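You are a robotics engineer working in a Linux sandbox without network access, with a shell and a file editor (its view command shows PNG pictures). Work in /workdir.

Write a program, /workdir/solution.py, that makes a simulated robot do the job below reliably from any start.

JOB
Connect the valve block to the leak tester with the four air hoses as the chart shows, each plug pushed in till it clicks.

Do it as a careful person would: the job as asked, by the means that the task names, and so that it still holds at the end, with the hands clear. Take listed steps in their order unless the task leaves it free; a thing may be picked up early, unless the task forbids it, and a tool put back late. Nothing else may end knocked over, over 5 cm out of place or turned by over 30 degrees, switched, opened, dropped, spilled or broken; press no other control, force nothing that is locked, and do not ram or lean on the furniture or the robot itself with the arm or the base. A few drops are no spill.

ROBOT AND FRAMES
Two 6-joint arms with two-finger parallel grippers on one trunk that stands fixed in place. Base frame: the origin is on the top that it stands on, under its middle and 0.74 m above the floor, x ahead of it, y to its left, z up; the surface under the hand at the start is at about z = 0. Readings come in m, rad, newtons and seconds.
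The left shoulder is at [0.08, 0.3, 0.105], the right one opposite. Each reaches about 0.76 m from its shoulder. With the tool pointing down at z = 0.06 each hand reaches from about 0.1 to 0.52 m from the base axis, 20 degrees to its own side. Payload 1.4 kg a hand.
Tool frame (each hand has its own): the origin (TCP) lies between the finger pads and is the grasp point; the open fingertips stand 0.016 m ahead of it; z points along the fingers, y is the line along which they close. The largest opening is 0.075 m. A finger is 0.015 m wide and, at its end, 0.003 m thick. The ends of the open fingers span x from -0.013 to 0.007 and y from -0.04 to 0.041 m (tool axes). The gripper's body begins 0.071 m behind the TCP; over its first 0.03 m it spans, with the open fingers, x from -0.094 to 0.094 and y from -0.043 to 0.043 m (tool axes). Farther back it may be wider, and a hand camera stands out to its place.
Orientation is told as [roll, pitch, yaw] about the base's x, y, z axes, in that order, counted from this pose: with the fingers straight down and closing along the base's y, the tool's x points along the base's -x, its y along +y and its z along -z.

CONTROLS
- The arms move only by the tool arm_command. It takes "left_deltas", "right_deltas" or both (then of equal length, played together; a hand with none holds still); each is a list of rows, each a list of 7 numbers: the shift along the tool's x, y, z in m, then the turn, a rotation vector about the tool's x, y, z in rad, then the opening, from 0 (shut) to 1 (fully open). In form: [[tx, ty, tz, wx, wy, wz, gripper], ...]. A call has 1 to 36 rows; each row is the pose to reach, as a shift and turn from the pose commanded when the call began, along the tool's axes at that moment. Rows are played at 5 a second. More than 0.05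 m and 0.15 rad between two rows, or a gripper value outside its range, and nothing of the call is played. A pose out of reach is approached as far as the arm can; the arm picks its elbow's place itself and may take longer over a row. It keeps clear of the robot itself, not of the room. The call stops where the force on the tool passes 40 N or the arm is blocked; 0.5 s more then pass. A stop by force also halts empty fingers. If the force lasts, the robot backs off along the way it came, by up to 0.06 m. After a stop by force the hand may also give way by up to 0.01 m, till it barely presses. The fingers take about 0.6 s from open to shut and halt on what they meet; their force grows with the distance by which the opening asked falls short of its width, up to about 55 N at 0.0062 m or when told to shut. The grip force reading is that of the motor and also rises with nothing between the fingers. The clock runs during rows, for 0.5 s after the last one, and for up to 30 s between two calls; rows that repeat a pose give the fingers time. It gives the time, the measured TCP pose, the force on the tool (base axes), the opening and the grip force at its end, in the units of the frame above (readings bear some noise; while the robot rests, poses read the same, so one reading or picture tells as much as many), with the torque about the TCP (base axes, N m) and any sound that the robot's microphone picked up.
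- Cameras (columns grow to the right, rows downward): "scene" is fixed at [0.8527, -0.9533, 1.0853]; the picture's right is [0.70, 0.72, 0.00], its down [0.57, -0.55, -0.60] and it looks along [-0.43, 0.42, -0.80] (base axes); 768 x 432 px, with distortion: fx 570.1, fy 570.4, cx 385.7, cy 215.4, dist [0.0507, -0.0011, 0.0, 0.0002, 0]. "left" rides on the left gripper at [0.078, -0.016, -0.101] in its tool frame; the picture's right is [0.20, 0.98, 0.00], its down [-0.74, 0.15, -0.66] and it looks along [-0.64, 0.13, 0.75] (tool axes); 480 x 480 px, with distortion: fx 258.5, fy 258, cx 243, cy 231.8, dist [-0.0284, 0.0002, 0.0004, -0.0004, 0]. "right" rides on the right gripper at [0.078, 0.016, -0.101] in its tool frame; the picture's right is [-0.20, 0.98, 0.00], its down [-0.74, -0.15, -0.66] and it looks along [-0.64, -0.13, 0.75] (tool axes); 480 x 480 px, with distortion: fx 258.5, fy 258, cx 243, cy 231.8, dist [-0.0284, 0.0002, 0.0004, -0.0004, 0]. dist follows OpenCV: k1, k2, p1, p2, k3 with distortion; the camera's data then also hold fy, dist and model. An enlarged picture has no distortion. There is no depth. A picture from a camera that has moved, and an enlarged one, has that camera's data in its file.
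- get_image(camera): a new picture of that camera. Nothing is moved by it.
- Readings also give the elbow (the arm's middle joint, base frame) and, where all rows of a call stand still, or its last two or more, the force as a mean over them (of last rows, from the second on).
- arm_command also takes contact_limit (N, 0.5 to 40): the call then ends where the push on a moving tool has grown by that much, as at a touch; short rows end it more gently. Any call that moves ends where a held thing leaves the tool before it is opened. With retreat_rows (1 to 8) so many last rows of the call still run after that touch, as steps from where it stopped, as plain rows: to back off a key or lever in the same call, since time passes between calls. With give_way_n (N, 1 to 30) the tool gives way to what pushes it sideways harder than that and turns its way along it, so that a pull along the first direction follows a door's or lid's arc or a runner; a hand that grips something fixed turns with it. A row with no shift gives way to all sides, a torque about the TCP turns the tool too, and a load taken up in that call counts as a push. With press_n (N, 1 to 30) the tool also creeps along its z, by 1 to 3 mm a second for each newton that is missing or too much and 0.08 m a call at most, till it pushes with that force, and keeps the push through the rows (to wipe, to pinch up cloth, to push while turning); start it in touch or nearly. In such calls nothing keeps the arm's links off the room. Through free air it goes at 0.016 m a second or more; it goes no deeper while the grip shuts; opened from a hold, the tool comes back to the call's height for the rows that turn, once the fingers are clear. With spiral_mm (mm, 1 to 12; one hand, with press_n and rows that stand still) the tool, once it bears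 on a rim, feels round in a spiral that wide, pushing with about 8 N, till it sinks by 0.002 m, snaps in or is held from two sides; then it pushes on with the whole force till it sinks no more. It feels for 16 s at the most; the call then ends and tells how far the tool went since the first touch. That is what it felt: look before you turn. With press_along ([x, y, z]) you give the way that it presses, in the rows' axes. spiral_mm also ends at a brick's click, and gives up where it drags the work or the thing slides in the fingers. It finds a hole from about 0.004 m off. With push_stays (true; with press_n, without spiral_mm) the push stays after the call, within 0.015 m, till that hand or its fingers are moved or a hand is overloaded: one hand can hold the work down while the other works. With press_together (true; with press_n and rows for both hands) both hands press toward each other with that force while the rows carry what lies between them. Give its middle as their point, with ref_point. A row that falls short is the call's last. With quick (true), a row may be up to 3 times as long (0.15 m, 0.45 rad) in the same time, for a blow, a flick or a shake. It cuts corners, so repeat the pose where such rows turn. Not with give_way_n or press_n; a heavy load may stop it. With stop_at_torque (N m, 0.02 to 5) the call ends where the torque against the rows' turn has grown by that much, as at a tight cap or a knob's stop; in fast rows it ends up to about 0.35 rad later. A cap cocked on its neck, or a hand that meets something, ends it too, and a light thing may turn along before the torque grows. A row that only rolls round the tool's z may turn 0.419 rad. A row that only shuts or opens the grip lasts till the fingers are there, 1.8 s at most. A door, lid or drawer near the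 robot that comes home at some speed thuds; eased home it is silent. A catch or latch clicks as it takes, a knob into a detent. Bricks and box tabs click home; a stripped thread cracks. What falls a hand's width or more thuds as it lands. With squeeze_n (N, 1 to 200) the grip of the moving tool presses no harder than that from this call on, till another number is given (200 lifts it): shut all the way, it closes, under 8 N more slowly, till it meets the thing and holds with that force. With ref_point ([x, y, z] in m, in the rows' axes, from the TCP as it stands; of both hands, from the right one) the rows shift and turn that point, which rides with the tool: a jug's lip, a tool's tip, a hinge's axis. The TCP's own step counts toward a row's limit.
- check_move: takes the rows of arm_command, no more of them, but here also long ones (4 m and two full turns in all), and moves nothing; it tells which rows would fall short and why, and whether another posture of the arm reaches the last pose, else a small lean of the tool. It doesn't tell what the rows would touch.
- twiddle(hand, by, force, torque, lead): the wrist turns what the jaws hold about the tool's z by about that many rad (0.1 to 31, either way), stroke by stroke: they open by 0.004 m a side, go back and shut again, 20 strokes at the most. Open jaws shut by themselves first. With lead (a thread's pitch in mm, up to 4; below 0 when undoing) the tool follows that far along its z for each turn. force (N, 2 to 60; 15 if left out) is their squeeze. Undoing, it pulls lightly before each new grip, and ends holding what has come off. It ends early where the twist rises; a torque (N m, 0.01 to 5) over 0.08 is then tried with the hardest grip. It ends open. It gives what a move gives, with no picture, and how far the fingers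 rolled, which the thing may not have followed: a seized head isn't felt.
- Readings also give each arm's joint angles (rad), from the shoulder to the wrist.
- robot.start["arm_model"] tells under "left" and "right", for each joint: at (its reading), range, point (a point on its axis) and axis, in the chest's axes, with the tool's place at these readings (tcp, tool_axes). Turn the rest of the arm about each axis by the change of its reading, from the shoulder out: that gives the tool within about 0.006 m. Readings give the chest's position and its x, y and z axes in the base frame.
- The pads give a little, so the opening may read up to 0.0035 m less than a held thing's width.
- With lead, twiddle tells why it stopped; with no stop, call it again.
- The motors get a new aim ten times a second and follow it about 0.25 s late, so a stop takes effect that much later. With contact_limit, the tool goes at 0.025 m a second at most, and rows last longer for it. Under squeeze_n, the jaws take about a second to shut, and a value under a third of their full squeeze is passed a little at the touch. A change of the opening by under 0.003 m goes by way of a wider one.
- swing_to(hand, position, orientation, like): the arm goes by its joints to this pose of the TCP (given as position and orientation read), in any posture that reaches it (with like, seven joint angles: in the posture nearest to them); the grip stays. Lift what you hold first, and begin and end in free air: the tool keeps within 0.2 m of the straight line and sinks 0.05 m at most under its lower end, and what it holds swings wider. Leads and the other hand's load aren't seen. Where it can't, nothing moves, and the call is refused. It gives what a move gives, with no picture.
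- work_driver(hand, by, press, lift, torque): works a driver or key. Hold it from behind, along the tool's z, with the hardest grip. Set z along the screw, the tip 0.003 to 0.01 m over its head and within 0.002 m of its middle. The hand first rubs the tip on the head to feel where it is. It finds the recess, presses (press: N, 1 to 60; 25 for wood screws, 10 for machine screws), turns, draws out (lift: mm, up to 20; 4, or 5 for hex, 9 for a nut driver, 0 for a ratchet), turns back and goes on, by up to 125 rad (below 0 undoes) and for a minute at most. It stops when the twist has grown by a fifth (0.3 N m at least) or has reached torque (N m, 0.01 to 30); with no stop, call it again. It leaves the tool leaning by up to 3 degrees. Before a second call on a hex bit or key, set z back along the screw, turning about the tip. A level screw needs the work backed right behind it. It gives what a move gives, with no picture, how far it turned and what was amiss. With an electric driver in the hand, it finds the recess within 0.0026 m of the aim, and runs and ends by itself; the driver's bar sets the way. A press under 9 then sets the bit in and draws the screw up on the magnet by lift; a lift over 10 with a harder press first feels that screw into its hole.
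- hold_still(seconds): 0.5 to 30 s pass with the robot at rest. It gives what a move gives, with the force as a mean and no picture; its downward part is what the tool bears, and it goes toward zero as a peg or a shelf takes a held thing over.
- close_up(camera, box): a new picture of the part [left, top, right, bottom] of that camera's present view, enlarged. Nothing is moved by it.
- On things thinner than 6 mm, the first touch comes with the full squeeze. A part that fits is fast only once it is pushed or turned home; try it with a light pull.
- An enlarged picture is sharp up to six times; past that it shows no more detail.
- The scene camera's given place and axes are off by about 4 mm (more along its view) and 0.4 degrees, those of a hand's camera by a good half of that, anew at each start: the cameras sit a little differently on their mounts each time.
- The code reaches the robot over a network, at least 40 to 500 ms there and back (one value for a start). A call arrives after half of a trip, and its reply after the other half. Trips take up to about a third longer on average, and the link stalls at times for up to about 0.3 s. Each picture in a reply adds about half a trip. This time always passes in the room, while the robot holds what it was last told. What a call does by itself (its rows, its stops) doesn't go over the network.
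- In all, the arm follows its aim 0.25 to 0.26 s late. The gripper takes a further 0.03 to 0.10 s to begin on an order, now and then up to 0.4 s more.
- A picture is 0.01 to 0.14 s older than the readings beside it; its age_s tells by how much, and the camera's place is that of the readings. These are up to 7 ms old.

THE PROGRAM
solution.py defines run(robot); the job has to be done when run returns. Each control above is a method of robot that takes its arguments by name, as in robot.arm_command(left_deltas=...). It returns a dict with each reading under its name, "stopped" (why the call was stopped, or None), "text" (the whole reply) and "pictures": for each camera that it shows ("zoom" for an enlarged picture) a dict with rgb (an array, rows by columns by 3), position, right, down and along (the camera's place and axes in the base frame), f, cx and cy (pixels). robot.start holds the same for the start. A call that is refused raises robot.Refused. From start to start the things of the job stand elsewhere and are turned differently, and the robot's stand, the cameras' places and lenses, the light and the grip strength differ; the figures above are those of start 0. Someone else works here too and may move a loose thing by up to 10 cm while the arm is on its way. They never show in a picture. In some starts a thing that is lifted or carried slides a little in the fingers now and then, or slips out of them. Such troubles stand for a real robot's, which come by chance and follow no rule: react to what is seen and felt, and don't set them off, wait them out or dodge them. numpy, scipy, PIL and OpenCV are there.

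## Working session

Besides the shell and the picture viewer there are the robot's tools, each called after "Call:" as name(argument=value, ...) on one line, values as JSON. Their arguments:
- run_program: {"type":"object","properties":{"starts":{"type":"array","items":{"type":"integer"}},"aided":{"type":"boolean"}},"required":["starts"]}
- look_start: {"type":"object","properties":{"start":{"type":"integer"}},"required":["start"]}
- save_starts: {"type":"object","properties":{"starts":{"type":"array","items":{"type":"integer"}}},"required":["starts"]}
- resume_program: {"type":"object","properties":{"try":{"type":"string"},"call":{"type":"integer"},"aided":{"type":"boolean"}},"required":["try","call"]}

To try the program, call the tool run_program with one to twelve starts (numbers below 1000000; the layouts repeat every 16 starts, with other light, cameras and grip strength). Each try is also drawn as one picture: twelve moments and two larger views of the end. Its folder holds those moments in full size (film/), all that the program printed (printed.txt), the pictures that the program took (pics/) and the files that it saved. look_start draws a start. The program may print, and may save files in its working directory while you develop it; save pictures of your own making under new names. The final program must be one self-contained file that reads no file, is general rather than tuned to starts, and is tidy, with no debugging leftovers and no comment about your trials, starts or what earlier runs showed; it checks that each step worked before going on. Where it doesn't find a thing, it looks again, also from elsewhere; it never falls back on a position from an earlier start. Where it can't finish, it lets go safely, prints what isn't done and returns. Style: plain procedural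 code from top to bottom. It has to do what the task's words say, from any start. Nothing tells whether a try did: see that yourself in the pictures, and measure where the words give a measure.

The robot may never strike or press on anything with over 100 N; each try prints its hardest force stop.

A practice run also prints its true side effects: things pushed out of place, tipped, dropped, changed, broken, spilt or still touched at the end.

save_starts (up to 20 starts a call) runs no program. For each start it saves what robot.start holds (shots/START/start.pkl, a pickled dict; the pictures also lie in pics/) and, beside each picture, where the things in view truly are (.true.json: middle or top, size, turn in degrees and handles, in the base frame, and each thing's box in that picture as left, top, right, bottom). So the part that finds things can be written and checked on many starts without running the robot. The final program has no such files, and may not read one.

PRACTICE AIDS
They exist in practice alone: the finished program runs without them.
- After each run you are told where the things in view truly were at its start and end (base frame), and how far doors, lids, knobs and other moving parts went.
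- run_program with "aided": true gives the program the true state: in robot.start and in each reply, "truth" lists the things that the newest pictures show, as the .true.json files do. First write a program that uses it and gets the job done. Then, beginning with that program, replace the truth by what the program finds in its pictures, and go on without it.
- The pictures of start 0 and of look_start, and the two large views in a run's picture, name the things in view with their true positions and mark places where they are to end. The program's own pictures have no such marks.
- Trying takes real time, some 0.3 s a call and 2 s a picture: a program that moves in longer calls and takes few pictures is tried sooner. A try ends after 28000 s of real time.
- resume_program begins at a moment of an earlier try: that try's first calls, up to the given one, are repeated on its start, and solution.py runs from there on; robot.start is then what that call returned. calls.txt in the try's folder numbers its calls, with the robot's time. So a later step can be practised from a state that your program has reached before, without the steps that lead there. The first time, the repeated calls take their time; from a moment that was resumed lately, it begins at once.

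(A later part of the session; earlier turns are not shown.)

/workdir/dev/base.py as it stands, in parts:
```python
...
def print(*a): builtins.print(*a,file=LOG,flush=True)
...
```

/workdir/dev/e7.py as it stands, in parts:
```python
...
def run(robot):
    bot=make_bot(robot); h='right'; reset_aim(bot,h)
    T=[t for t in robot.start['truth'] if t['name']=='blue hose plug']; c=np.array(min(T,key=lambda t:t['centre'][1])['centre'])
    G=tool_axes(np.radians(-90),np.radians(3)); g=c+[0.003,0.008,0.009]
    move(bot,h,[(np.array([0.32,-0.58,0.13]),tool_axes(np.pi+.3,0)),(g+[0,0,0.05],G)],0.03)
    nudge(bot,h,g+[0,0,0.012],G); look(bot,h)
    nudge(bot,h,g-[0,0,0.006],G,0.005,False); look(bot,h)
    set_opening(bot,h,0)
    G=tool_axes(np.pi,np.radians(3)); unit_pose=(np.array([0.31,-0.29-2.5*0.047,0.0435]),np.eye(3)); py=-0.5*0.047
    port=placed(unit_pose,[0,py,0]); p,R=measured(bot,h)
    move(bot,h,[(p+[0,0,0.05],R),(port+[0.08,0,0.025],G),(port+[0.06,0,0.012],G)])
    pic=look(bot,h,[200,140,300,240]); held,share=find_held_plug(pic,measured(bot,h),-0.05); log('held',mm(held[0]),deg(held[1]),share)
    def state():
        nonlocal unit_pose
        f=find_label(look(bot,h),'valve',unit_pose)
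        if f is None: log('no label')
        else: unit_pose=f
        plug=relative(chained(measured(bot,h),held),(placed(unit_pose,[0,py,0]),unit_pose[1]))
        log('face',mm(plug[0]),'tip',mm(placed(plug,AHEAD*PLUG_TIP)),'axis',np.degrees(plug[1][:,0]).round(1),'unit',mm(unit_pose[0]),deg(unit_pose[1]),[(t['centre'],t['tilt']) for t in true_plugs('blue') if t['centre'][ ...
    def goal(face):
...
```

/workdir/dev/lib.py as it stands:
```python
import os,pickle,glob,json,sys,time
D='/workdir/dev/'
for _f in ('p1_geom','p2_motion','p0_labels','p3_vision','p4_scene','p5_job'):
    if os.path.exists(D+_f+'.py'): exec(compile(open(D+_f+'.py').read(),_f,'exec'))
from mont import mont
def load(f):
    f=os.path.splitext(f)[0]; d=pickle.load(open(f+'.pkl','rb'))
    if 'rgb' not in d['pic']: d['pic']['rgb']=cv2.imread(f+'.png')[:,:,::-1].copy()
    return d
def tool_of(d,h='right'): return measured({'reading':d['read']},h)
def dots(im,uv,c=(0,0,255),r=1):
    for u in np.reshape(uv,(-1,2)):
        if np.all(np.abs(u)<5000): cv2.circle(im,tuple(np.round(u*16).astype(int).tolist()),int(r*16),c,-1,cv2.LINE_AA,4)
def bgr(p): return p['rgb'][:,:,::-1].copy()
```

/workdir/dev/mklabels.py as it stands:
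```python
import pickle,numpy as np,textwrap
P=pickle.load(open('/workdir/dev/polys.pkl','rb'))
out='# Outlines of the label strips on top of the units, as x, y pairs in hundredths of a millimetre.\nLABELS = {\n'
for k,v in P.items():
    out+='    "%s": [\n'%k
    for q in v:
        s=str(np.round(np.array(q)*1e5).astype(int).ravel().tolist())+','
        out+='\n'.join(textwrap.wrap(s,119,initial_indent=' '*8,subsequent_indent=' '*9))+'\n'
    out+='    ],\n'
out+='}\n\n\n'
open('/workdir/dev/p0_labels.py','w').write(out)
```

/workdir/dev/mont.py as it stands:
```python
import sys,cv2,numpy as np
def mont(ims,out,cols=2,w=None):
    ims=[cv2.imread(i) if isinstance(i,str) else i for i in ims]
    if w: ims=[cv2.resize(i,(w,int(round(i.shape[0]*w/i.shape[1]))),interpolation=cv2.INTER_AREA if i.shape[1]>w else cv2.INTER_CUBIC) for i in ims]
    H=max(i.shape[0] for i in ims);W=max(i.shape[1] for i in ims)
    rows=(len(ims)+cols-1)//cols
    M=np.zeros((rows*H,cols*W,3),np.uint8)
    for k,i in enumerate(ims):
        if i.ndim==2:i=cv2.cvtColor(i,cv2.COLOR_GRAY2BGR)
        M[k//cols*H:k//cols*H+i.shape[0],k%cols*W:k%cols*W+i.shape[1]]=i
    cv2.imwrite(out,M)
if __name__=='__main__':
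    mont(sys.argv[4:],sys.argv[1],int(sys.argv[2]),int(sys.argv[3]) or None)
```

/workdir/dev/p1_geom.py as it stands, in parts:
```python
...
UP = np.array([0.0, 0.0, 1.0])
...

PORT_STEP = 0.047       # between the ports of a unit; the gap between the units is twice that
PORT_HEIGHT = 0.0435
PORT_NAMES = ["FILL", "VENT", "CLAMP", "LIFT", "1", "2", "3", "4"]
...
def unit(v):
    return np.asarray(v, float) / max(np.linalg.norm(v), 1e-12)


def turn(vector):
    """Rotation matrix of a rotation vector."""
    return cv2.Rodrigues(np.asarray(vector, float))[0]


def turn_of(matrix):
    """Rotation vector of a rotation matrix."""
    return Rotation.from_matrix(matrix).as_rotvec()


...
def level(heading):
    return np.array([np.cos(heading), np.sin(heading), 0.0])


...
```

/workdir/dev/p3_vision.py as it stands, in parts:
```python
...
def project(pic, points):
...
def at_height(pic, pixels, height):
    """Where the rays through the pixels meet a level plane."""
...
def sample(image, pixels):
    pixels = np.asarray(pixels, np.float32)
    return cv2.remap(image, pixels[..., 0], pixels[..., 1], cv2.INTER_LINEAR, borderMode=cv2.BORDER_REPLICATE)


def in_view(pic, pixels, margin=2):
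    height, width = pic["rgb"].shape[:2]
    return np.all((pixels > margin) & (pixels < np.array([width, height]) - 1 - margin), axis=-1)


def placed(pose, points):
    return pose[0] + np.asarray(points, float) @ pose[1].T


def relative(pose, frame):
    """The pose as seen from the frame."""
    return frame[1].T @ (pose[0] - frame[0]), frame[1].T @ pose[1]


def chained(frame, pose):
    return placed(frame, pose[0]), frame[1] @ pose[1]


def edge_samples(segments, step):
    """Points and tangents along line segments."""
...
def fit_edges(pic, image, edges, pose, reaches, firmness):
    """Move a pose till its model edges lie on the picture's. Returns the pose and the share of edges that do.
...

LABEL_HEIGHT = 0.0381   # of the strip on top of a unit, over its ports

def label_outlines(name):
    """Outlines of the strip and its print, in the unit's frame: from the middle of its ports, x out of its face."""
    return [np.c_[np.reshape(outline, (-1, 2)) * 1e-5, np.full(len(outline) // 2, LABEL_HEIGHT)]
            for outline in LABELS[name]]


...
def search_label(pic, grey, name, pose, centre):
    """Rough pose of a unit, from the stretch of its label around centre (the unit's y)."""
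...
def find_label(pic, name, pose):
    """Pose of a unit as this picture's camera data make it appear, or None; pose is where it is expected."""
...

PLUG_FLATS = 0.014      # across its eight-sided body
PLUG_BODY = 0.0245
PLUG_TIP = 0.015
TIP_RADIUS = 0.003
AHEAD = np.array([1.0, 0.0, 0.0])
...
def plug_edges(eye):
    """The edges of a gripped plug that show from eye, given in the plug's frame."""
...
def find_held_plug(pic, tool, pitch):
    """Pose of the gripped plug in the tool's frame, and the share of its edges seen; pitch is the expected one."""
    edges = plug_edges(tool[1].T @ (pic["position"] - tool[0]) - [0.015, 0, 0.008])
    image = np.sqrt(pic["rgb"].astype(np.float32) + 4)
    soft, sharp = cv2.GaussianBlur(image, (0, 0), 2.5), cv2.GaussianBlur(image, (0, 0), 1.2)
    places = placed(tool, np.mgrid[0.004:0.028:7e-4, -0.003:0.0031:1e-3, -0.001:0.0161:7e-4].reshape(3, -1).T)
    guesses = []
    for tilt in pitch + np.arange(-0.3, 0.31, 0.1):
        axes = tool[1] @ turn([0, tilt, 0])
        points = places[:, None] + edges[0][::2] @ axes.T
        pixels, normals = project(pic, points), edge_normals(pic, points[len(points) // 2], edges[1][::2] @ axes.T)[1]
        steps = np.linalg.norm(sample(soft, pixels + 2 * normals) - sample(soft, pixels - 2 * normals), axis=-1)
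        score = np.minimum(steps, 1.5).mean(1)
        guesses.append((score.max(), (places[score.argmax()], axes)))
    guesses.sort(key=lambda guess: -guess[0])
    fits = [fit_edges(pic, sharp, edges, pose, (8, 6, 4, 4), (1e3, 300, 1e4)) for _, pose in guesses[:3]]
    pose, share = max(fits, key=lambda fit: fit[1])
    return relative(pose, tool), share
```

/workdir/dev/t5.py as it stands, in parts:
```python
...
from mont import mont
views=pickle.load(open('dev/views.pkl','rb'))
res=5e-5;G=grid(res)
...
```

View /workdir/view/a.png

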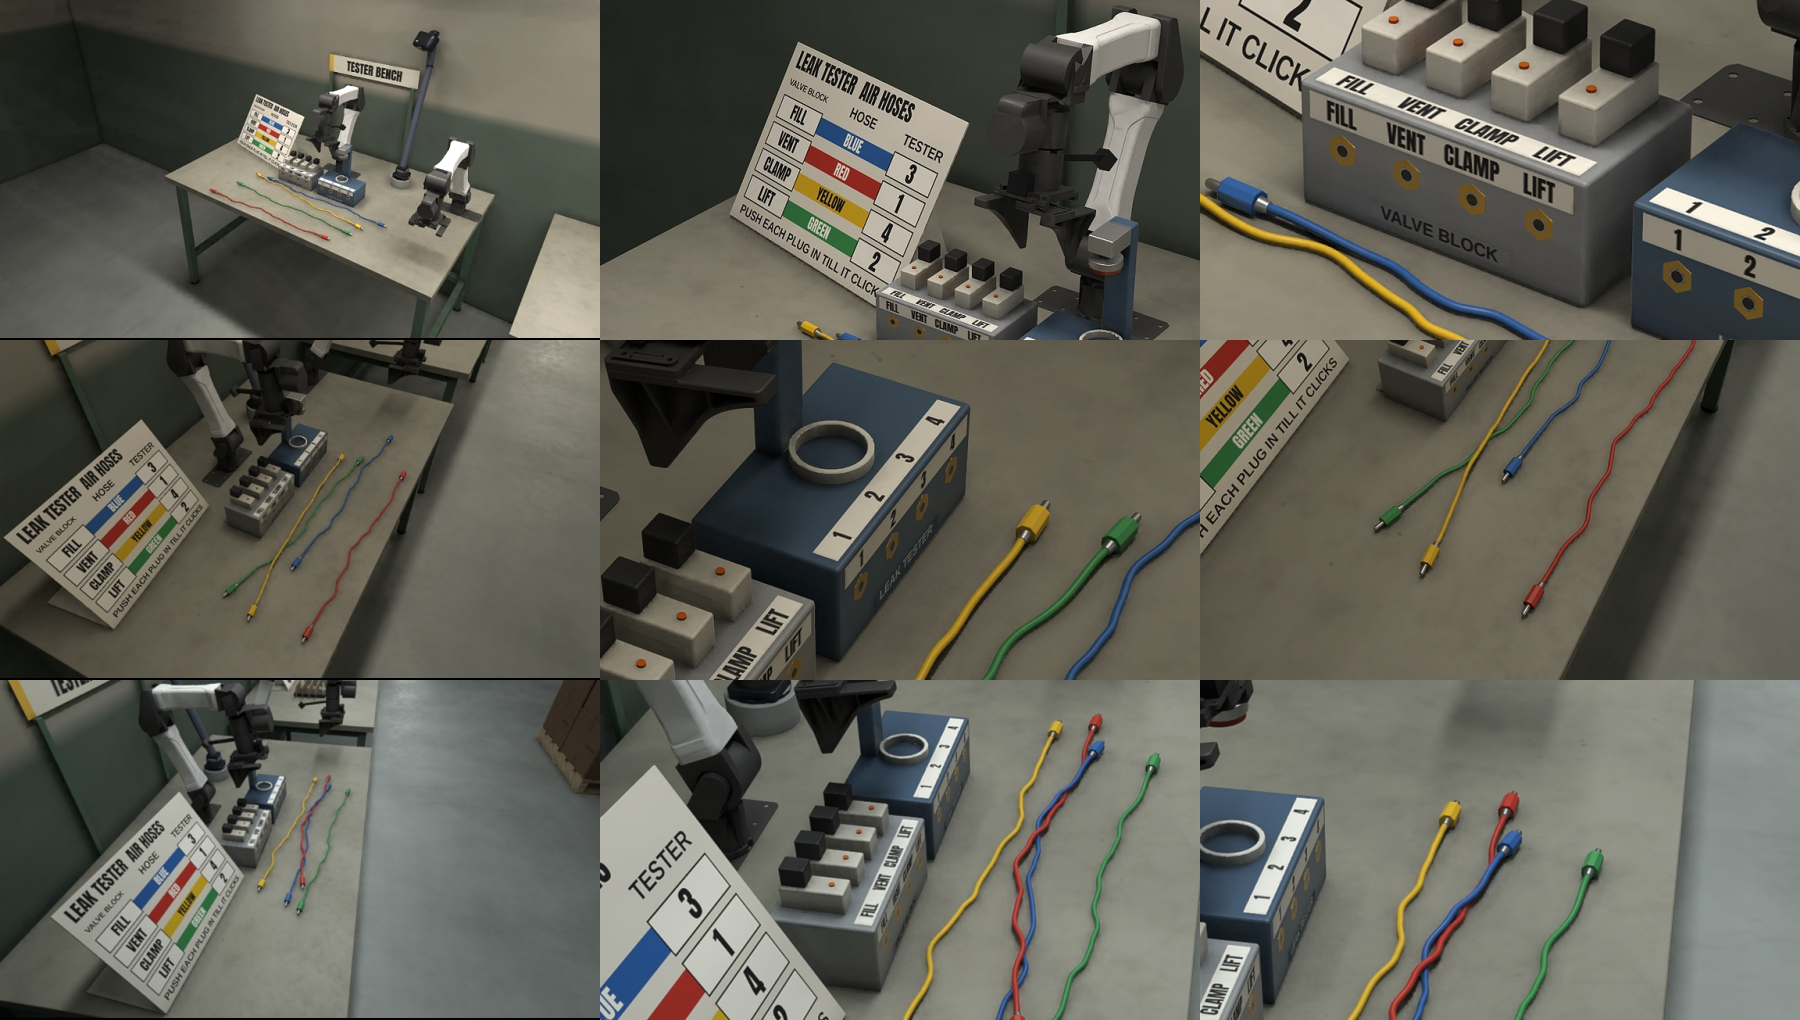

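```bash
cd /workdir/dev
cat > t10.py <<'E'
from lib import *
def chroma(pic):
    rgb=pic['rgb'].astype(np.float32); med=np.median(rgb.reshape(-1,3),0); rgb=rgb*med.mean()/med
    return np.stack([rgb@[1,-.5,-.5],rgb@[0,.866,-.866]],-1)/(rgb.max(2,keepdims=True)+12),med
out={}
for f in sorted(glob.glob('../runs/010_start*/0*_sz.pkl'))+sorted(glob.glob('../runs/007_start0/00[1-8]*.pkl')):
    d=load(f); p=d['pic']; C,med=chroma(p); S=np.linalg.norm(C,axis=2); H=np.degrees(np.arctan2(C[...,1],C[...,0]))%360
    if not any(k in f for k in('006_sz','007_sz','007_start0')): continue
    s=''
    for n,(a,b) in dict(r=(-25,20),y=(25,70),g=(100,170),b=(190,250)).items():
        m=(S>0.3)&((H-a)%360<b-a)
        if m.sum()>50: h=(H[m]-a)%360+a; s+=' %s h%s s%s'%(n,np.percentile(h,[5,50,95]).round().astype(int),np.percentile(S[m],[50,90]).round(2))
    print(f[12:29],med.astype(int),s)
E
python3 t10.py
```

```text
start21/006_sz.pk [128 122 106]  r h[0 2 8] s[0.6  0.67] y h[39 47 48] s[0.56 0.68] g h[122 139 142] s[0.41 0.46] b h[217 220 222] s[0.52 0.57]
start21/007_sz.pk [123 118 103]  r h[-1  2  7] s[0.58 0.68] y h[40 47 48] s[0.55 0.69] g h[118 138 142] s[0.39 0.47] b h[216 220 222] s[0.47 0.56]
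start22/006_sz.pk [102  98  82]  r h[-2  2  6] s[0.58 0.65] y h[39 46 47] s[0.55 0.68] g h[123 136 139] s[0.42 0.44] b h[220 222 224] s[0.48 0.53]
start22/007_sz.pk [99 94 79]  r h[-2  2 13] s[0.55 0.63] y h[39 46 47] s[0.54 0.61] g h[125 137 144] s[0.37 0.41] b h[214 217 222] s[0.32 0.5 ]
start25/006_sz.pk [134 137 128]  r h[1 2 3] s[0.67 0.68] y h[44 47 48] s[0.64 0.7 ] g h[132 136 138] s[0.44 0.46] b h[218 219 223] s[0.58 0.59]
start25/007_sz.pk [130 131 120]  r h[-2  2 11] s[0.56 0.62] y h[43 46 47] s[0.57 0.63] g h[135 139 141] s[0.39 0.42] b h[215 217 222] s[0.33 0.5 ]
start0/001_hover. [83 90 86]  r h[-1  1  6] s[0.56 0.65] y h[28 43 45] s[0.51 0.62] g h[131 138 139] s[0.4  0.44] b h[218 220 223] s[0.47 0.57]
start0/002_hoverz [85 89 88]  b h[216 218 221] s[0.55 0.59]
start0/003_low.pk [84 90 84]  r h[0 1 5] s[0.58 0.64] y h[35 45 46] s[0.54 0.63] g h[132 140 142] s[0.41 0.43] b h[218 220 224] s[0.48 0.59]
start0/004_lowz.p [75 79 80]  b h[216 217 220] s[0.52 0.59]
start0/005_down.p [85 90 83]  r h[-1  1  8] s[0.57 0.63] y h[36 45 47] s[0.55 0.63] g h[134 141 144] s[0.41 0.43] b h[216 220 225] s[0.48 0.61]
start0/006_shut.p [ 94 100  90]  r h[-2  0  4] s[0.59 0.63] y h[35 45 46] s[0.55 0.62] g h[136 143 147] s[0.41 0.43] b h[217 220 225] s[0.46 0.61]
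start0/007_shutz. [51 62 62]  b h[218 220 226] s[0.53 0.58]
start0/008_heldz. [46 54 66]  y h[35 38 41] s[0.33 0.37] b h[206 210 215] s[0.46 0.51]
```

```bash
cd /workdir/dev; cat >> p3_vision.py <<'E'
COLOURS = {"red": (2, 0.6), "yellow": (46, 0.6), "green": (138, 0.42), "blue": (220, 0.53)}   # hue, saturation
PLUG_HEIGHT = 0.0075    # of its axis, as it lies on the bench


def colour_maps(pic):
    """For each hose colour, how much of it each pixel shows (0 to 1)."""
    rgb = cv2.GaussianBlur(pic["rgb"].astype(np.float32), (0, 0), 0.6)
    some = rgb[::4, ::4].reshape(-1, 3)
    greys = some[(np.ptp(some, axis=1) < 0.3 * some.max(1)) & (some.max(1) > 35)]
    if len(greys):
        white = np.median(greys, axis=0)
        rgb *= white.mean() / white
    chroma = (rgb @ np.array([1, -0.5 + 0.866j, -0.5 - 0.866j])) / (rgb.max(2) + 12)
    maps = {}
    for colour, (hue, saturation) in COLOURS.items():
        turned = chroma * np.exp(-1j * np.radians(hue)) / saturation
        off_hue = np.maximum(np.abs(turned.imag) - 0.15 * turned.real, 0)
        maps[colour] = np.clip(1.15 * (turned.real - 2 * off_hue) - 0.1, 0, 1).astype(np.float32)
    return maps


def pixels_per_metre(pic, points):
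    return pic["f"] / np.maximum((points - pic["position"]) @ pic["along"], 0.02)


def plug_outlines(pic, centre, heading):
    """Outlines in the picture of the body and of the first bit of hose, for a plug whose body lies at centre."""
    ahead, side = level(heading), level(heading + np.pi / 2)
    angles = np.linspace(0, 2 * np.pi, 12, endpoint=False)[:, None]
    ring = side * np.cos(angles) + UP * np.sin(angles)
    body = [centre + ahead * s * PLUG_BODY / 2 + ring * 0.0073 for s in (-1, 1)]
    hose = [centre - ahead * 0.023 + ring * 0.003, centre - ahead * 0.04 + ring * 0.003 - UP * 0.002]
    return [project(pic, np.vstack(part)) for part in (body, hose)]


def match_plug(pic, image, centre, headings, fineness):
    """The best match (score, centre, heading) of a lying plug within a centimetre of centre."""
    middle, zoom = project(pic, centre), fineness / pixels_per_metre(pic, centre)
    half, slack = int(0.04 * fineness), int(0.011 * fineness)
    offsets = np.arange(-half - slack, half + slack + 1) / zoom
    patch = sample(image, middle + np.stack(np.meshgrid(offsets, offsets), -1))
    best = (-1, centre, headings[0])
    for heading in headings:
        template = np.zeros((2 * half + 1, 2 * half + 1), np.uint8)
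        body, hose = [cv2.convexHull(np.round(((outline - middle) * zoom + half) * 16).astype(np.int32))
                      for outline in plug_outlines(pic, centre, heading)]
        cv2.fillConvexPoly(template, hose, 180, shift=4)
        cv2.fillConvexPoly(template, body, 255, shift=4)
        template = cv2.GaussianBlur(template.astype(np.float32), (0, 0), 0.0005 * fineness)
        _, score, _, place = cv2.minMaxLoc(cv2.matchTemplate(patch, template, cv2.TM_CCOEFF_NORMED))
        if score > best[0]:
            best = (score, at_height(pic, middle + (np.array(place) - slack) / zoom, centre[2]), heading)
    return best


def find_plugs(pic, image, places):
    """The plugs that lie at any of the places, best first: (score, centre of the body, heading of the tip)."""
    pixels = project(pic, places)
    seen = in_view(pic, pixels) & ((places - pic["position"]) @ pic["along"] > 0.03)
    places, pixels = places[seen], pixels[seen]
    if not len(places):
        return []
    circle = np.array([level(angle)[:2] for angle in np.arange(8) * np.pi / 4])
    rings = pixels[:, None] + circle * 0.005 * pixels_per_metre(pic, places)[:, None, None]
    parts = [sample(image, rings[k:k + 30000]) for k in range(0, len(rings), 30000)]
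    thick = np.sort(np.vstack(parts), axis=1)[:, 1:4].mean(1)
    plugs = []
    for _ in range(8):
        best = np.argmax(thick)
        if thick[best] < 0.45:
            break
        plug = match_plug(pic, image, places[best], np.radians(np.arange(0, 360, 15)), 1000)
        plug = match_plug(pic, image, plug[1], plug[2] + np.radians(np.arange(-16, 17, 2)), 2500)
        if plug[0] > 0.55 and all(np.linalg.norm(plug[1] - other[1]) > 0.013 for other in plugs):
            plugs.append(plug)
        thick[np.linalg.norm(pixels - pixels[best], axis=1) < 0.016 * pixels_per_metre(pic, places[best])] = 0
    return sorted(plugs, key=lambda plug: -plug[0])


def bench_grid(low, high, height=PLUG_HEIGHT, step=0.003):
    x, y = np.meshgrid(np.arange(low[0], high[0], step), np.arange(low[1], high[1], step))
    return np.stack([x.ravel(), y.ravel(), np.full(x.size, height)], -1)


E
cat > t11.py <<'E'
from lib import *
from scipy.optimize import least_squares
def moved(p,x):
    q=dict(p);q['position']=p['position']+x[:3];R=turn(x[3:])
    for k in('right','down','along'):q[k]=R@p[k]
    return q
cal={}
for r in sorted(glob.glob('../runs/01[01]_start*')):
    fs=sorted(glob.glob(r+'/0*_s*.pkl'))
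    if not fs: continue
    T=[t for t in load(fs[0])['truth'] if 'plug' in t['name']]; obs=[]
    for t,f in zip(T,fs[7:]):
        p=load(f)['pic']; c=np.array(t['centre']); t0=time.time()
        P=find_plugs(p,colour_maps(p)[t['name'].split()[0]],bench_grid(c-0.05,c+0.05))
        if not P: print('miss',f); continue
        s,b,h=P[0]; e=b+level(h)*0.003; obs.append((p,project(p,e),np.r_[c[:2],0.0075],s,h,len(P)))
    res=lambda x:np.r_[np.concatenate([(project(moved(p,x),c)-u)/pixels_per_metre(p,c)/0.0004 for p,u,c,*_ in obs]),x[:3]/0.003,x[3:]/0.005]
    x=least_squares(res,np.zeros(6)).x; cal[r]=x
    print(r,(x[:3]*1000).round(1),np.degrees(x[3:]).round(2),'rms mm %.2f'%(np.sqrt(np.mean(res(x)[:-6]**2))*.4),[(round(o[3],2),round(np.degrees(o[4])),o[5]) for o in obs],time.time()-t0)
pickle.dump(cal,open('cal.pkl','wb'))
E
python3 t11.py
```

```text
../runs/010_start21 [-1.4  0.7  1.6] [ 0.14  0.27 -0.31] rms mm 0.24 [(0.88, 270, 1), (0.95, 86, 1), (0.86, 274, 1), (0.92, 90, 1), (0.84, 266, 1), (0.91, 81, 1), (0.87, 270, 1), (0.93, 86, 1)] 0.6104578971862793
../runs/010_start22 [ 1.3 -0.5  2.6] [ 0.19 -0.19 -0.09] rms mm 0.23 [(0.87, 266, 1), (0.82, 86, 1), (0.89, 268, 1), (0.81, 88, 1), (0.91, 277, 1), (0.79, 92, 1), (0.91, 255, 1), (0.8, 81, 1)] 0.5020585060119629
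../runs/010_start25 [-1.  -2.1 -0.7] [ 0.13 -0.05 -0.03] rms mm 0.31 [(0.88, 266, 1), (0.79, 75, 1), (0.86, 283, 1), (0.8, 84, 1), (0.84, 264, 1), (0.79, 84, 1), (0.86, 262, 1), (0.79, 82, 1)] 0.46572279930114746
```

```bash
cd /workdir/dev; cat > t12.py <<'E'
from lib import *
from scipy.optimize import least_squares
def moved(p,x):
    q=dict(p);q['position']=p['position']+x[:3];R=turn(x[3:])
    for k in('right','down','along'):q[k]=R@p[k]
    return q
cal=pickle.load(open('cal.pkl','rb')); V={}
for r,x in cal.items():
    V[r[-2:]]={n:moved(load(r+f)['pic'],x) for n,f in(('valve','/004_sz.pkl'),('tester','/005_sz.pkl'))}
old=pickle.load(open('views.pkl','rb'))
for k in old: V['o%d'%k]={n:old[k][n] for n in('valve','tester')}
obs=[];ims=[]
for k,v in V.items():
    for n,p in v.items():
        pose=(np.array([0.31,-0.29+(-2.5 if n=='valve' else 2.5)*.047,0.04]),np.eye(3)); grey=p['rgb'].astype(np.float32).mean(2)
        edges=edge_samples([pair for o in label_outlines(n) for pair in zip(o,np.roll(o,-1,0))],0.0006)
        f,sh=fit_edges(p,cv2.GaussianBlur(grey,(0,0),.7),edges,search_label(p,grey,n,pose,0),(8,6,4,3,2,2),(20,20,20))
        cs=project(p,placed(f,label_outlines(n)[0]))
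        # hex centres from a rectified face
        cell=0.0002; y,z=np.meshgrid(np.arange(-0.1,0.1,cell),np.arange(0.016,-0.016,-cell)); G=placed(f,np.stack([0*y,y,z],-1))
        face=sample(p['rgb'],project(p,G)); g=face.astype(np.float32); br=(g[...,0]-g[...,2])/(g.sum(2)+20); hx=[]
        for py in(-1.5,-.5,.5,1.5):
            c=int((py*.047+.1)/cell); b=br[:,c-80:c+80]; m=(b>(np.median(b)+np.percentile(b,92))/2).astype(np.uint8)
            c_=max(cv2.findContours(m,cv2.RETR_EXTERNAL,cv2.CHAIN_APPROX_NONE)[0],key=lambda c:cv2.contourArea(cv2.convexHull(c))); M=cv2.moments(cv2.convexHull(c_))
            u,w=M['m10']/M['m00']+c-80,M['m01']/M['m00']; hx.append(project(p,placed(f,[0,-0.1+u*cell,0.016-w*cell]))); dots(face,[u,w],(255,0,0),2)
        print(k,n,'%.2f'%sh,f[0].round(4),np.degrees(turn_of(f[1])).round(1)); obs.append((k,n,p,cs,np.array(hx),sh)); ims.append(face[:,:,::-1].copy())
pickle.dump(obs,open('unitobs.pkl','wb')); mont(ims,'../view/a.png',2,750)
E
python3 t12.py
```

```text
21 valve 0.97 [ 0.2802 -0.4389  0.0183] [-0.   0.1  0. ]
21 tester 0.99 [ 0.2759 -0.2063  0.0154] [-0.2  0.3  0.4]
22 valve 0.99 [ 0.3097 -0.4069  0.0331] [-0.5 -0.3  0.3]
22 tester 1.00 [ 0.3109 -0.1763  0.0353] [-0.5 -0.2  0.3]
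25 valve 0.98 [ 0.3108 -0.4023  0.0333] [-0.2 -0.1  0.1]
25 tester 1.00 [ 0.312  -0.1738  0.0366] [-0.3 -0.   0.2]
o0 valve 0.99 [ 0.3152 -0.4126  0.0488] [-0.9 -0.2  0.4]
o0 tester 1.00 [ 0.3175 -0.1828  0.0528] [-0.9 -0.4  0.5]
o2 valve 0.98 [ 0.3146 -0.4107  0.0435] [-0.4 -0.3  0.4]
o2 tester 0.99 [ 0.3185 -0.1807  0.0468] [-0.4 -0.4  0.4]
o3 valve 0.95 [ 0.314  -0.4142  0.0423] [-0.2  0.2  0.2]
o3 tester 0.97 [ 0.317  -0.1878  0.0441] [-0.2  0.2  0.3]
o5 valve 0.21 [ 0.3049 -0.4504  0.0257] [ 1.  -1.9  7.6]
o5 tester 0.00 [ 0.3159 -0.1393  0.022 ] [ 0.   0.  -5.7]
```

View /workdir/view/a.png

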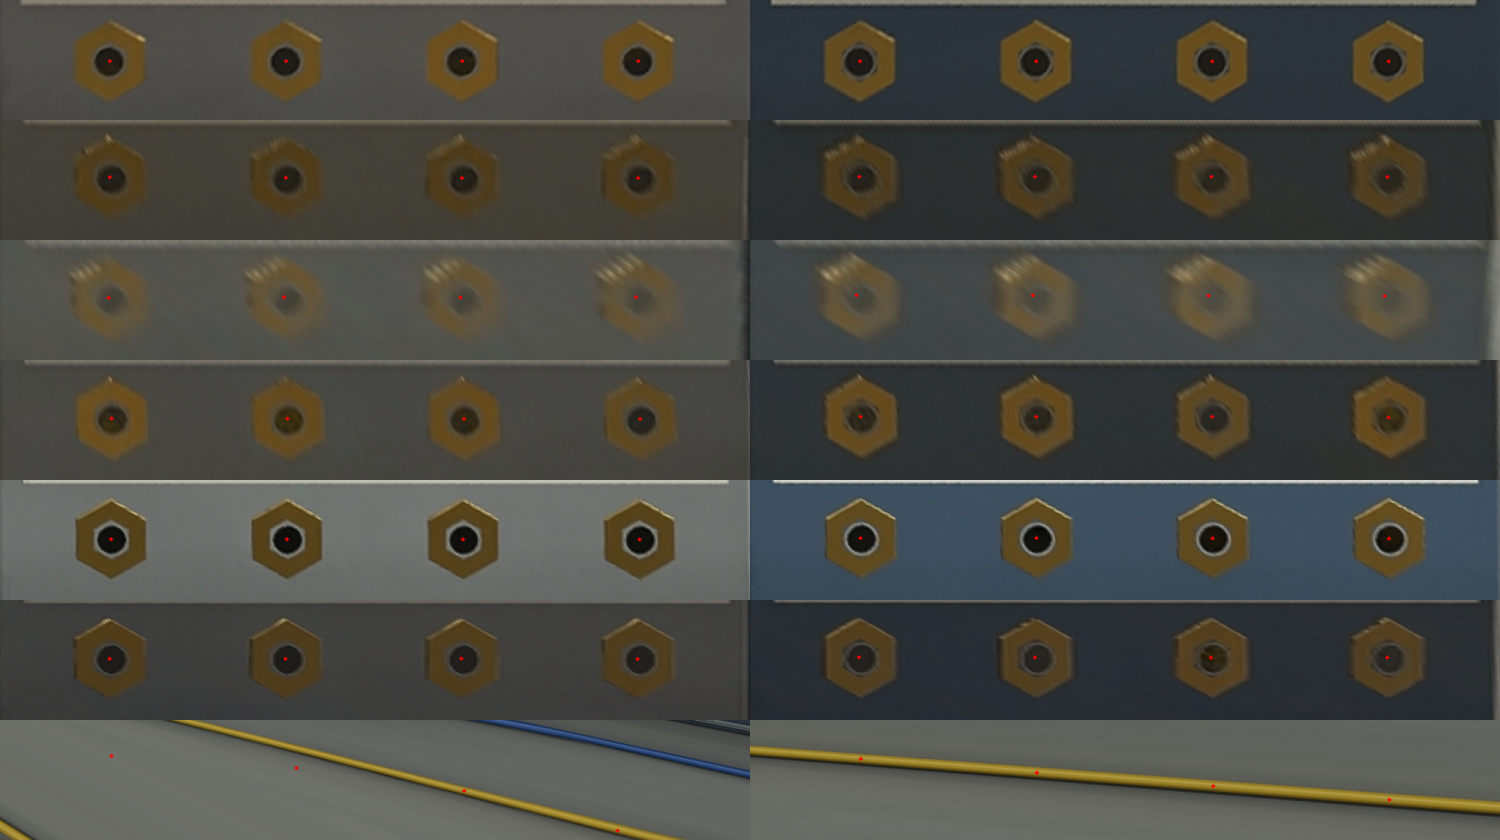

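```bash
cd /workdir/dev; cat > t13.py <<'E'
from lib import *
from scipy.optimize import least_squares
obs=[o for o in pickle.load(open('unitobs.pkl','rb')) if o[5]>0.9]
def moved(p,x):
    q=dict(p);q['position']=p['position']+x[:3];R=turn(x[3:])
    for k in('right','down','along'):q[k]=R@p[k]
    return q
keys=sorted({o[0] for o in obs})
def res(x):
    S,fx,pz,yv,yt,lx0,lx1,ly,lz,dxt=x[:10]; out=[]
    for k,n,p,cs,hx,_ in obs:
        q=moved(p,x[10+6*keys.index(k):][:6]); O=np.array([fx+(dxt if n=='tester' else 0),yv if n=='valve' else yt,pz]); ppm=pixels_per_metre(p,O)
        L=np.array([[lx0,ly,lz],[lx1,ly,lz],[lx1,-ly,lz],[lx0,-ly,lz]])
        out+=[((project(q,O+L)-cs)/ppm/0.0001).ravel(),((project(q,O+[[0,S*j,0] for j in(-1.5,-.5,.5,1.5)])-hx)/ppm/0.0003).ravel()]
    for i,k in enumerate(keys):
        c=x[10+6*i:][:6]; out+=[c[:3]/0.02,c[3:]/0.02] if k[0]=='o' else [c[:3]/0.0003,c[3:]/0.0003]
    return np.concatenate(out)
r=least_squares(res,np.r_[0.047,0.31,0.04,-0.41,-0.18,-0.0235,-0.0052,0.094,0.038,0,np.zeros(6*len(keys))])
print(dict(zip('S fx pz yv yt lx0 lx1 ly lz dxt'.split(),(r.x[:10]*1000).round(2))),np.sqrt(np.mean(r.fun**2)))
print((r.x[10:].reshape(-1,6)*1000).round(1)); print(label_outlines('valve')[0],label_outlines('tester')[0])
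E
python3 t13.py
```

```text
{'S': np.float64(45.98), 'fx': np.float64(314.8), 'pz': np.float64(44.35), 'yv': np.float64(-416.2), 'yt': np.float64(-186.22), 'lx0': np.float64(-23.01), 'lx1': np.float64(-4.92), 'ly': np.float64(92.03), 'lz': np.float64(37.37), 'dxt': np.float64(-0.04)} 0.5100151955522678
[[  0.3  -0.2   0.2  -0.8  -0.    0.5]
 [ -0.1  -0.1  -0.1  -0.2   0.1   0. ]
 [ -0.2   0.3  -0.1  -0.5   0.1  -0. ]
 [ -2.2   0.8 -23.9   2.6   5.9  -0.7]
 [ -4.7   6.3 -15.4  -1.7   7.6   2.2]
 [ -5.3   9.7  -1.4   0.2  -3.3   1. ]]
[[-0.0235  0.094   0.0381]
 [-0.0052  0.094   0.0381]
 [-0.0052 -0.094   0.0381]
 [-0.0235 -0.094   0.0381]] [[-0.0235  0.094   0.0381]
 [-0.0052  0.094   0.0381]
 [-0.0052 -0.094   0.0381]
 [-0.0235 -0.094   0.0381]]
```

```bash
cd /workdir/dev
python3 - <<'E'
import re
s=open('mklabels.py').read()
s=s.replace("np.round(np.array(q)*1e5)","np.round((np.array(q)*46/47*[1.005,1]+[0.00015,0])*1e5)")
open('mklabels.py','w').write(s)
E
python3 mklabels.py; head -4 p0_labels.py | cut -c1-100
sed -i 's/^LABEL_HEIGHT = 0.0381/LABEL_HEIGHT = 0.0374/' p3_vision.py; sed -i 's/^PORT_STEP = 0.047 /PORT_STEP = 0.046 /; s/^PORT_HEIGHT = 0.0435/PORT_HEIGHT = 0.0445/' p1_geom.py
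cat > t14.py <<'E'
from lib import *
def moved(p,x):
    q=dict(p);q['position']=p['position']+x[:3];R=turn(x[3:])
    for k in('right','down','along'):q[k]=R@p[k]
    return q
cal=pickle.load(open('cal.pkl','rb')); ims=[]
for r in('../runs/010_start22','../runs/010_start21'):
    fs=sorted(glob.glob(r+'/0*_s*.pkl')); T=[t for t in load(fs[0])['truth'] if 'plug' in t['name']]
    for t,f in list(zip(T,fs[7:]))[(0 if '22' in r else 1)::2]:
        p=moved(load(f)['pic'],cal[r]); c=np.array(t['centre'])
        s,b,h=find_plugs(p,colour_maps(p)[t['name'].split()[0]],bench_grid(c-0.05,c+0.05))[0]
        a=level(h); v=unit(b-p['position']); side=unit(np.cross(a,v))
        x,y=np.meshgrid(np.arange(-0.027,0.033,0.0001),np.arange(-0.011,0.011,0.0001))
        im=sample(bgr(p),project(p,b+x[...,None]*a+y[...,None]*side))
        for k in range(-25,31,5): dots(im,[[270+k*10,110]],(255,255,255),1)
        for k in(-7.5,7.5): dots(im,[[270+j*20,110+k*10] for j in range(-6,7)],(255,255,255),1)
        ims.append(im); print(t['yaw'],np.degrees(np.arccos(a@v)).round())
mont(ims,'../view/a.png',2)
E
python3 t14.py
```

```text
# Outlines of the label strips on top of the units, as x, y pairs in hundredths of a millimetre.
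LABELS = {
    "valve": [
        [-2296, 9200, -496, 9200, -496, -9200, -2296, -9200],
-180.0 120.0
179.0 114.0
-172.0 115.0
175.0 106.0
-176.0 111.0
-176.0 114.0
176.0 117.0
-177.0 115.0
```

View /workdir/view/a.png

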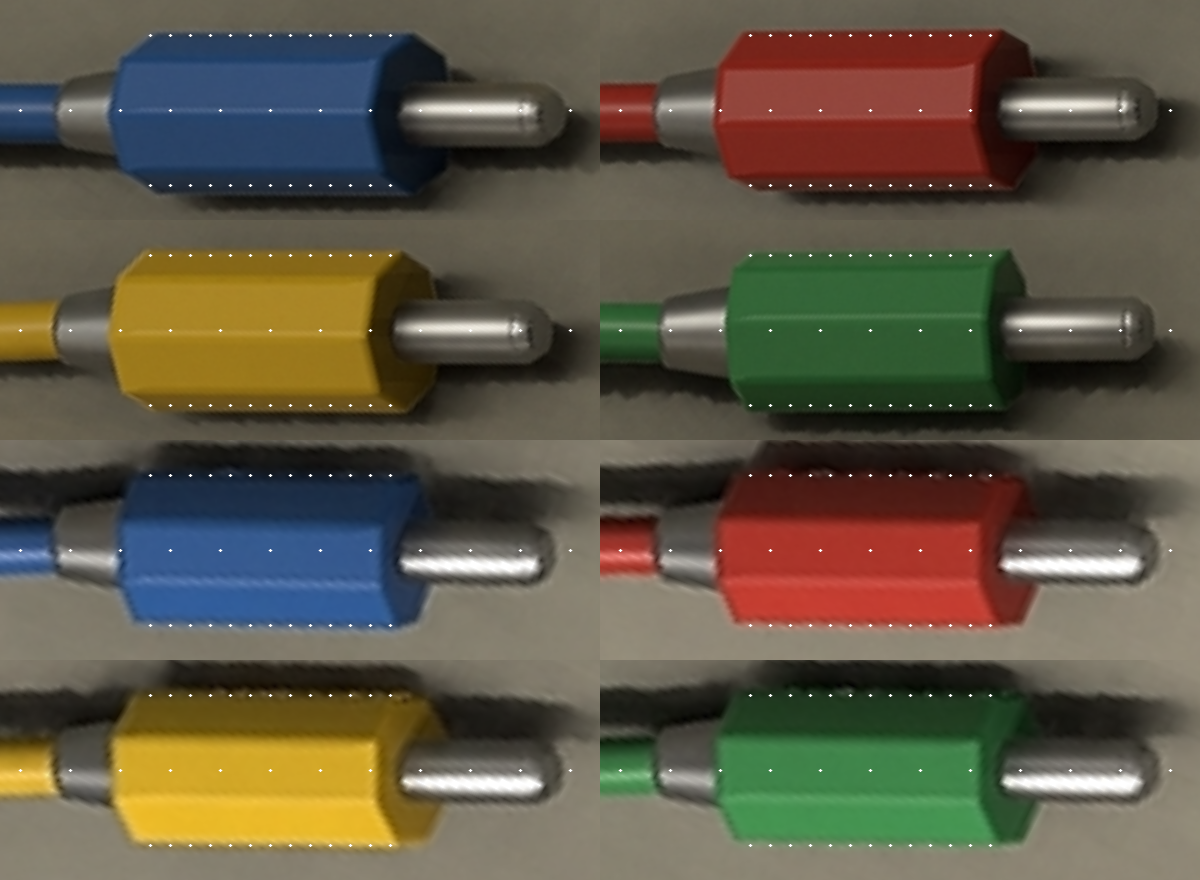

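```bash
cd /workdir/dev; sed -i 's/^PLUG_FLATS = 0.014 /PLUG_FLATS = 0.015 /; s/^PLUG_BODY = 0.0245/PLUG_BODY = 0.026/; s/^TIP_RADIUS = 0.003/TIP_RADIUS = 0.0031/; s/ring \* 0.0073/ring * 0.0079/; s/-0.001:0.0161:7e-4/0.001:0.0181:7e-4/; s/0.004:0.028:7e-4/0.0:0.026:7e-4/' p3_vision.py
cat > t15.py <<'E'
from lib import *
ims=[]
for f in ('007_start0/007_shutz','007_start0/008_heldz','009_start0/003_rz'):
    d=load('../runs/'+f); tool=tool_of(d); p=d['pic']; held,s=find_held_plug(p,tool,-0.07); print((held[0]*1000).round(1),np.degrees(turn_of(held[1])).round(1),s)
    im=cv2.resize((np.sqrt(bgr(p)/255)*255).astype(np.uint8),None,fx=1.3,fy=1.3); E=plug_edges(tool[1].T@(p['position']-tool[0])-[0.015,0,0.008]); dots(im,(project(p,placed(chained(tool,held),E[0]))+.5)*1.3-.5); ims.append(im)
mont(ims,'../view/a.png',3)
U=(np.array([0.3148,-0.4162,0.0444]),np.eye(3)); f=U
for n in range(4,20):
    d=load('../runs/009_start0/%03d_r'%n); f=find_label(d['pic'],'valve',f) or f
    plug=chained(U,relative(chained(tool_of(d),held),f)); t=[t for t in d['truth'] if t['name']=='blue hose plug' and t['centre'][1]<-.3][0]
    print(n,((placed(plug,[-0.009,0,0])-t['centre'])*1000).round(1),round(np.degrees(plug[1][2,0]),1),t['tilt']-90)
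E
python3 t15.py
```

```text
[ 8.   1.1 13.8] [-0.4 -5.9  0.9] 0.711864406779661
[ 5.5 -1.5 12.3] [-0.4 -5.3 -0.2] 0.6949152542372882
[ 9.7 -0.7 13.3] [-0.5 -3.7 -0. ] 0.7033898305084746
4 [-3.   0.3 -1.6] 0.2 1
5 [ 1.5 -1.8 -1.4] 0.5 1
6 [ 1.3 -2.1 -1.2] -1.0 0
7 [ 1.5 -2.  -1.3] -0.9 0
8 [ 1.4 -1.9 -1.2] -0.9 0
9 [ 1.  -2.2 -1. ] -0.8 0
10 [ 1.3 -2.  -1.5] -1.5 -1
11 [ 1.1 -2.5 -0.8] -2.8 -2
12 [ 1.2 -2.8 -1. ] -2.8 -2
13 [ 1.1 -1.6 -1.1] -2.9 -2
14 [ 1.2 -1.6 -1.2] -2.9 -2
15 [ 1.2 -1.7 -1. ] -2.9 -2
16 [ 1.2 -1.7 -1. ] -2.9 -2
17 [ 1.2 -2.  -1.3] -2.9 -2
18 [ 0.6 -1.9 -0.7] -8.6 -8
19 [ 1.1 -2.1 -1.5] -3.2 -2
```

View /workdir/view/a.png

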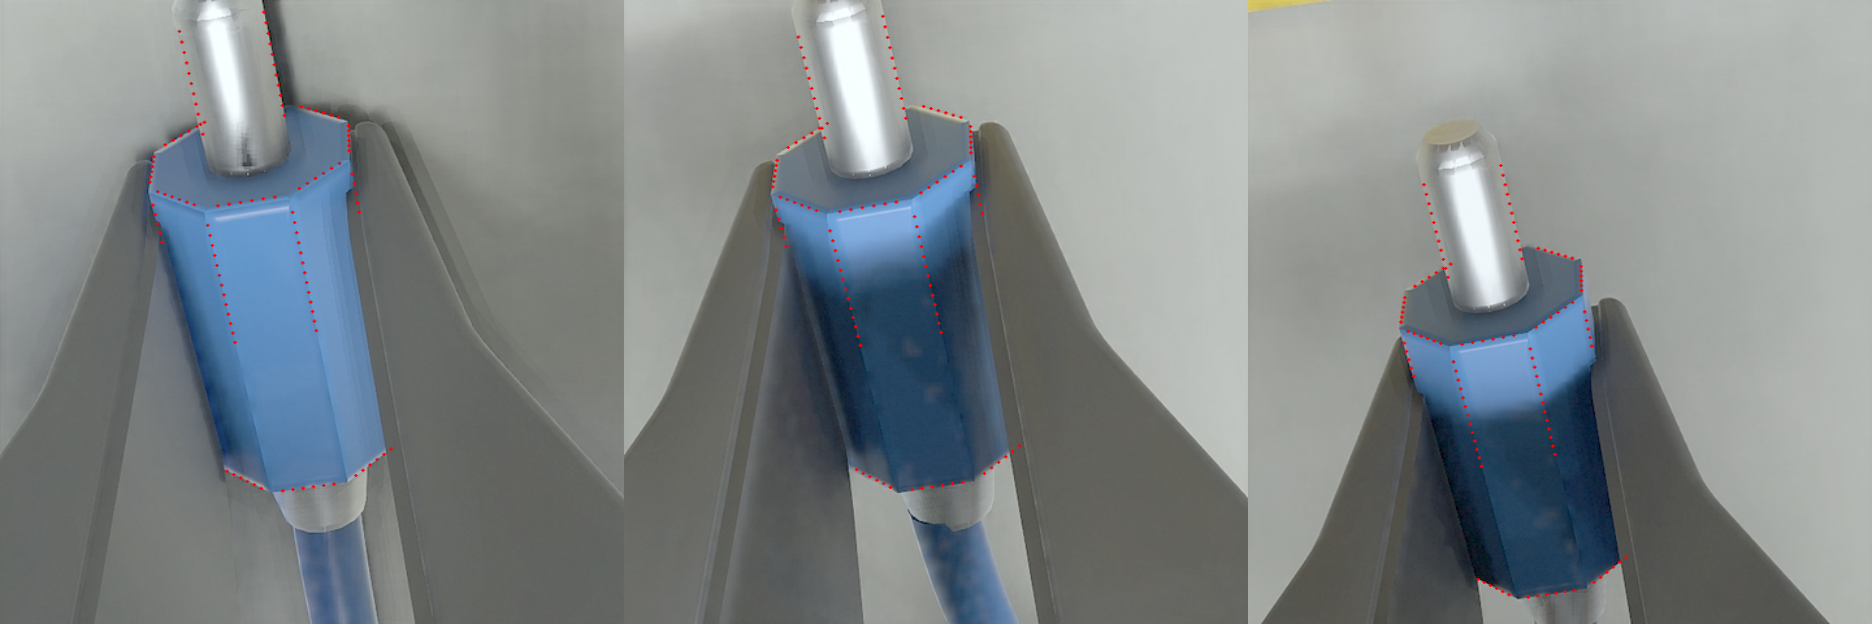

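```bash
cd /workdir/dev
sed -i 's/np.array(\[0.31,-0.29-2.5\*0.047,0.0435\])/np.array([0.315,-0.415,0.0445])/; s/py=-0.5\*0.047/py=-1.5*0.046/; s/g=c+\[0.003,0.008,0.009\]/g=c+[-0.002,0.011,0.009]/; s/\[200,140,300,240\]/[200,150,300,250]/' e7.py; cat p1_geom.py p2_motion.py p0_labels.py p3_vision.py dbg.py e7.py > ../solution.py
```

```text
(no output)
```

Call:
run_program(starts=[0], aided=true)

```text
start 0: the program ran to its end; ended at 39 s after 44 calls; force stops 0; side effects: none; picture: runs/011_start0/film.png
truly, at the start (base frame, m): blue air hose middle [0.467, -0.223, 0.004]; blue hose plug middle [0.424, -0.528, 0.008], turned 178.0 degrees; blue hose plug middle [0.462, 0.086, 0.008], turned -157.0 degrees; red air hose middle [0.433, -0.186, 0.005]; red hose plug middle [0.512, -0.483, 0.008], turned 41.0 degrees; red hose plug middle [0.392, 0.119, 0.008], turned -171.0 degrees; yellow air hose middle [0.335, -0.406, 0.004]; yellow hose plug middle [0.319, -0.715, 0.008], turned -179.0 degrees; yellow hose plug middle [0.35, -0.096, 0.008], turned -180.0 degrees; green air hose middle [0.529, -0.272, 0.004]; green hose plug middle [0.52, -0.582, 0.008], turned -165.0 degrees; green hose plug middle [0.535, 0.038, 0.008], turned -164.0 degrees; hose chart middle [0.072, -0.74, 0.133], turned 83.0 degrees
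truly, at the end (base frame, m): blue air hose middle [0.458, -0.26, 0.011]; blue hose plug middle [0.325, -0.484, 0.045], turned -126.0 degrees; blue hose plug middle [0.464, 0.042, 0.008], turned 8.0 degrees; red air hose middle [0.442, -0.187, 0.005]; red hose plug middle [0.513, -0.488, 0.008], turned 8.0 degrees; red hose plug middle [0.392, 0.119, 0.008], turned -171.0 degrees; yellow air hose middle [0.335, -0.406, 0.004]; yellow hose plug middle [0.319, -0.715, 0.008], turned -179.0 degrees; yellow hose plug middle [0.35, -0.096, 0.008], turned -180.0 degrees; green air hose middle [0.529, -0.272, 0.004]; green hose plug middle [0.52, -0.582, 0.008], turned -169.0 degrees; green hose plug middle [0.535, 0.038, 0.008], turned -165.0 degrees
```

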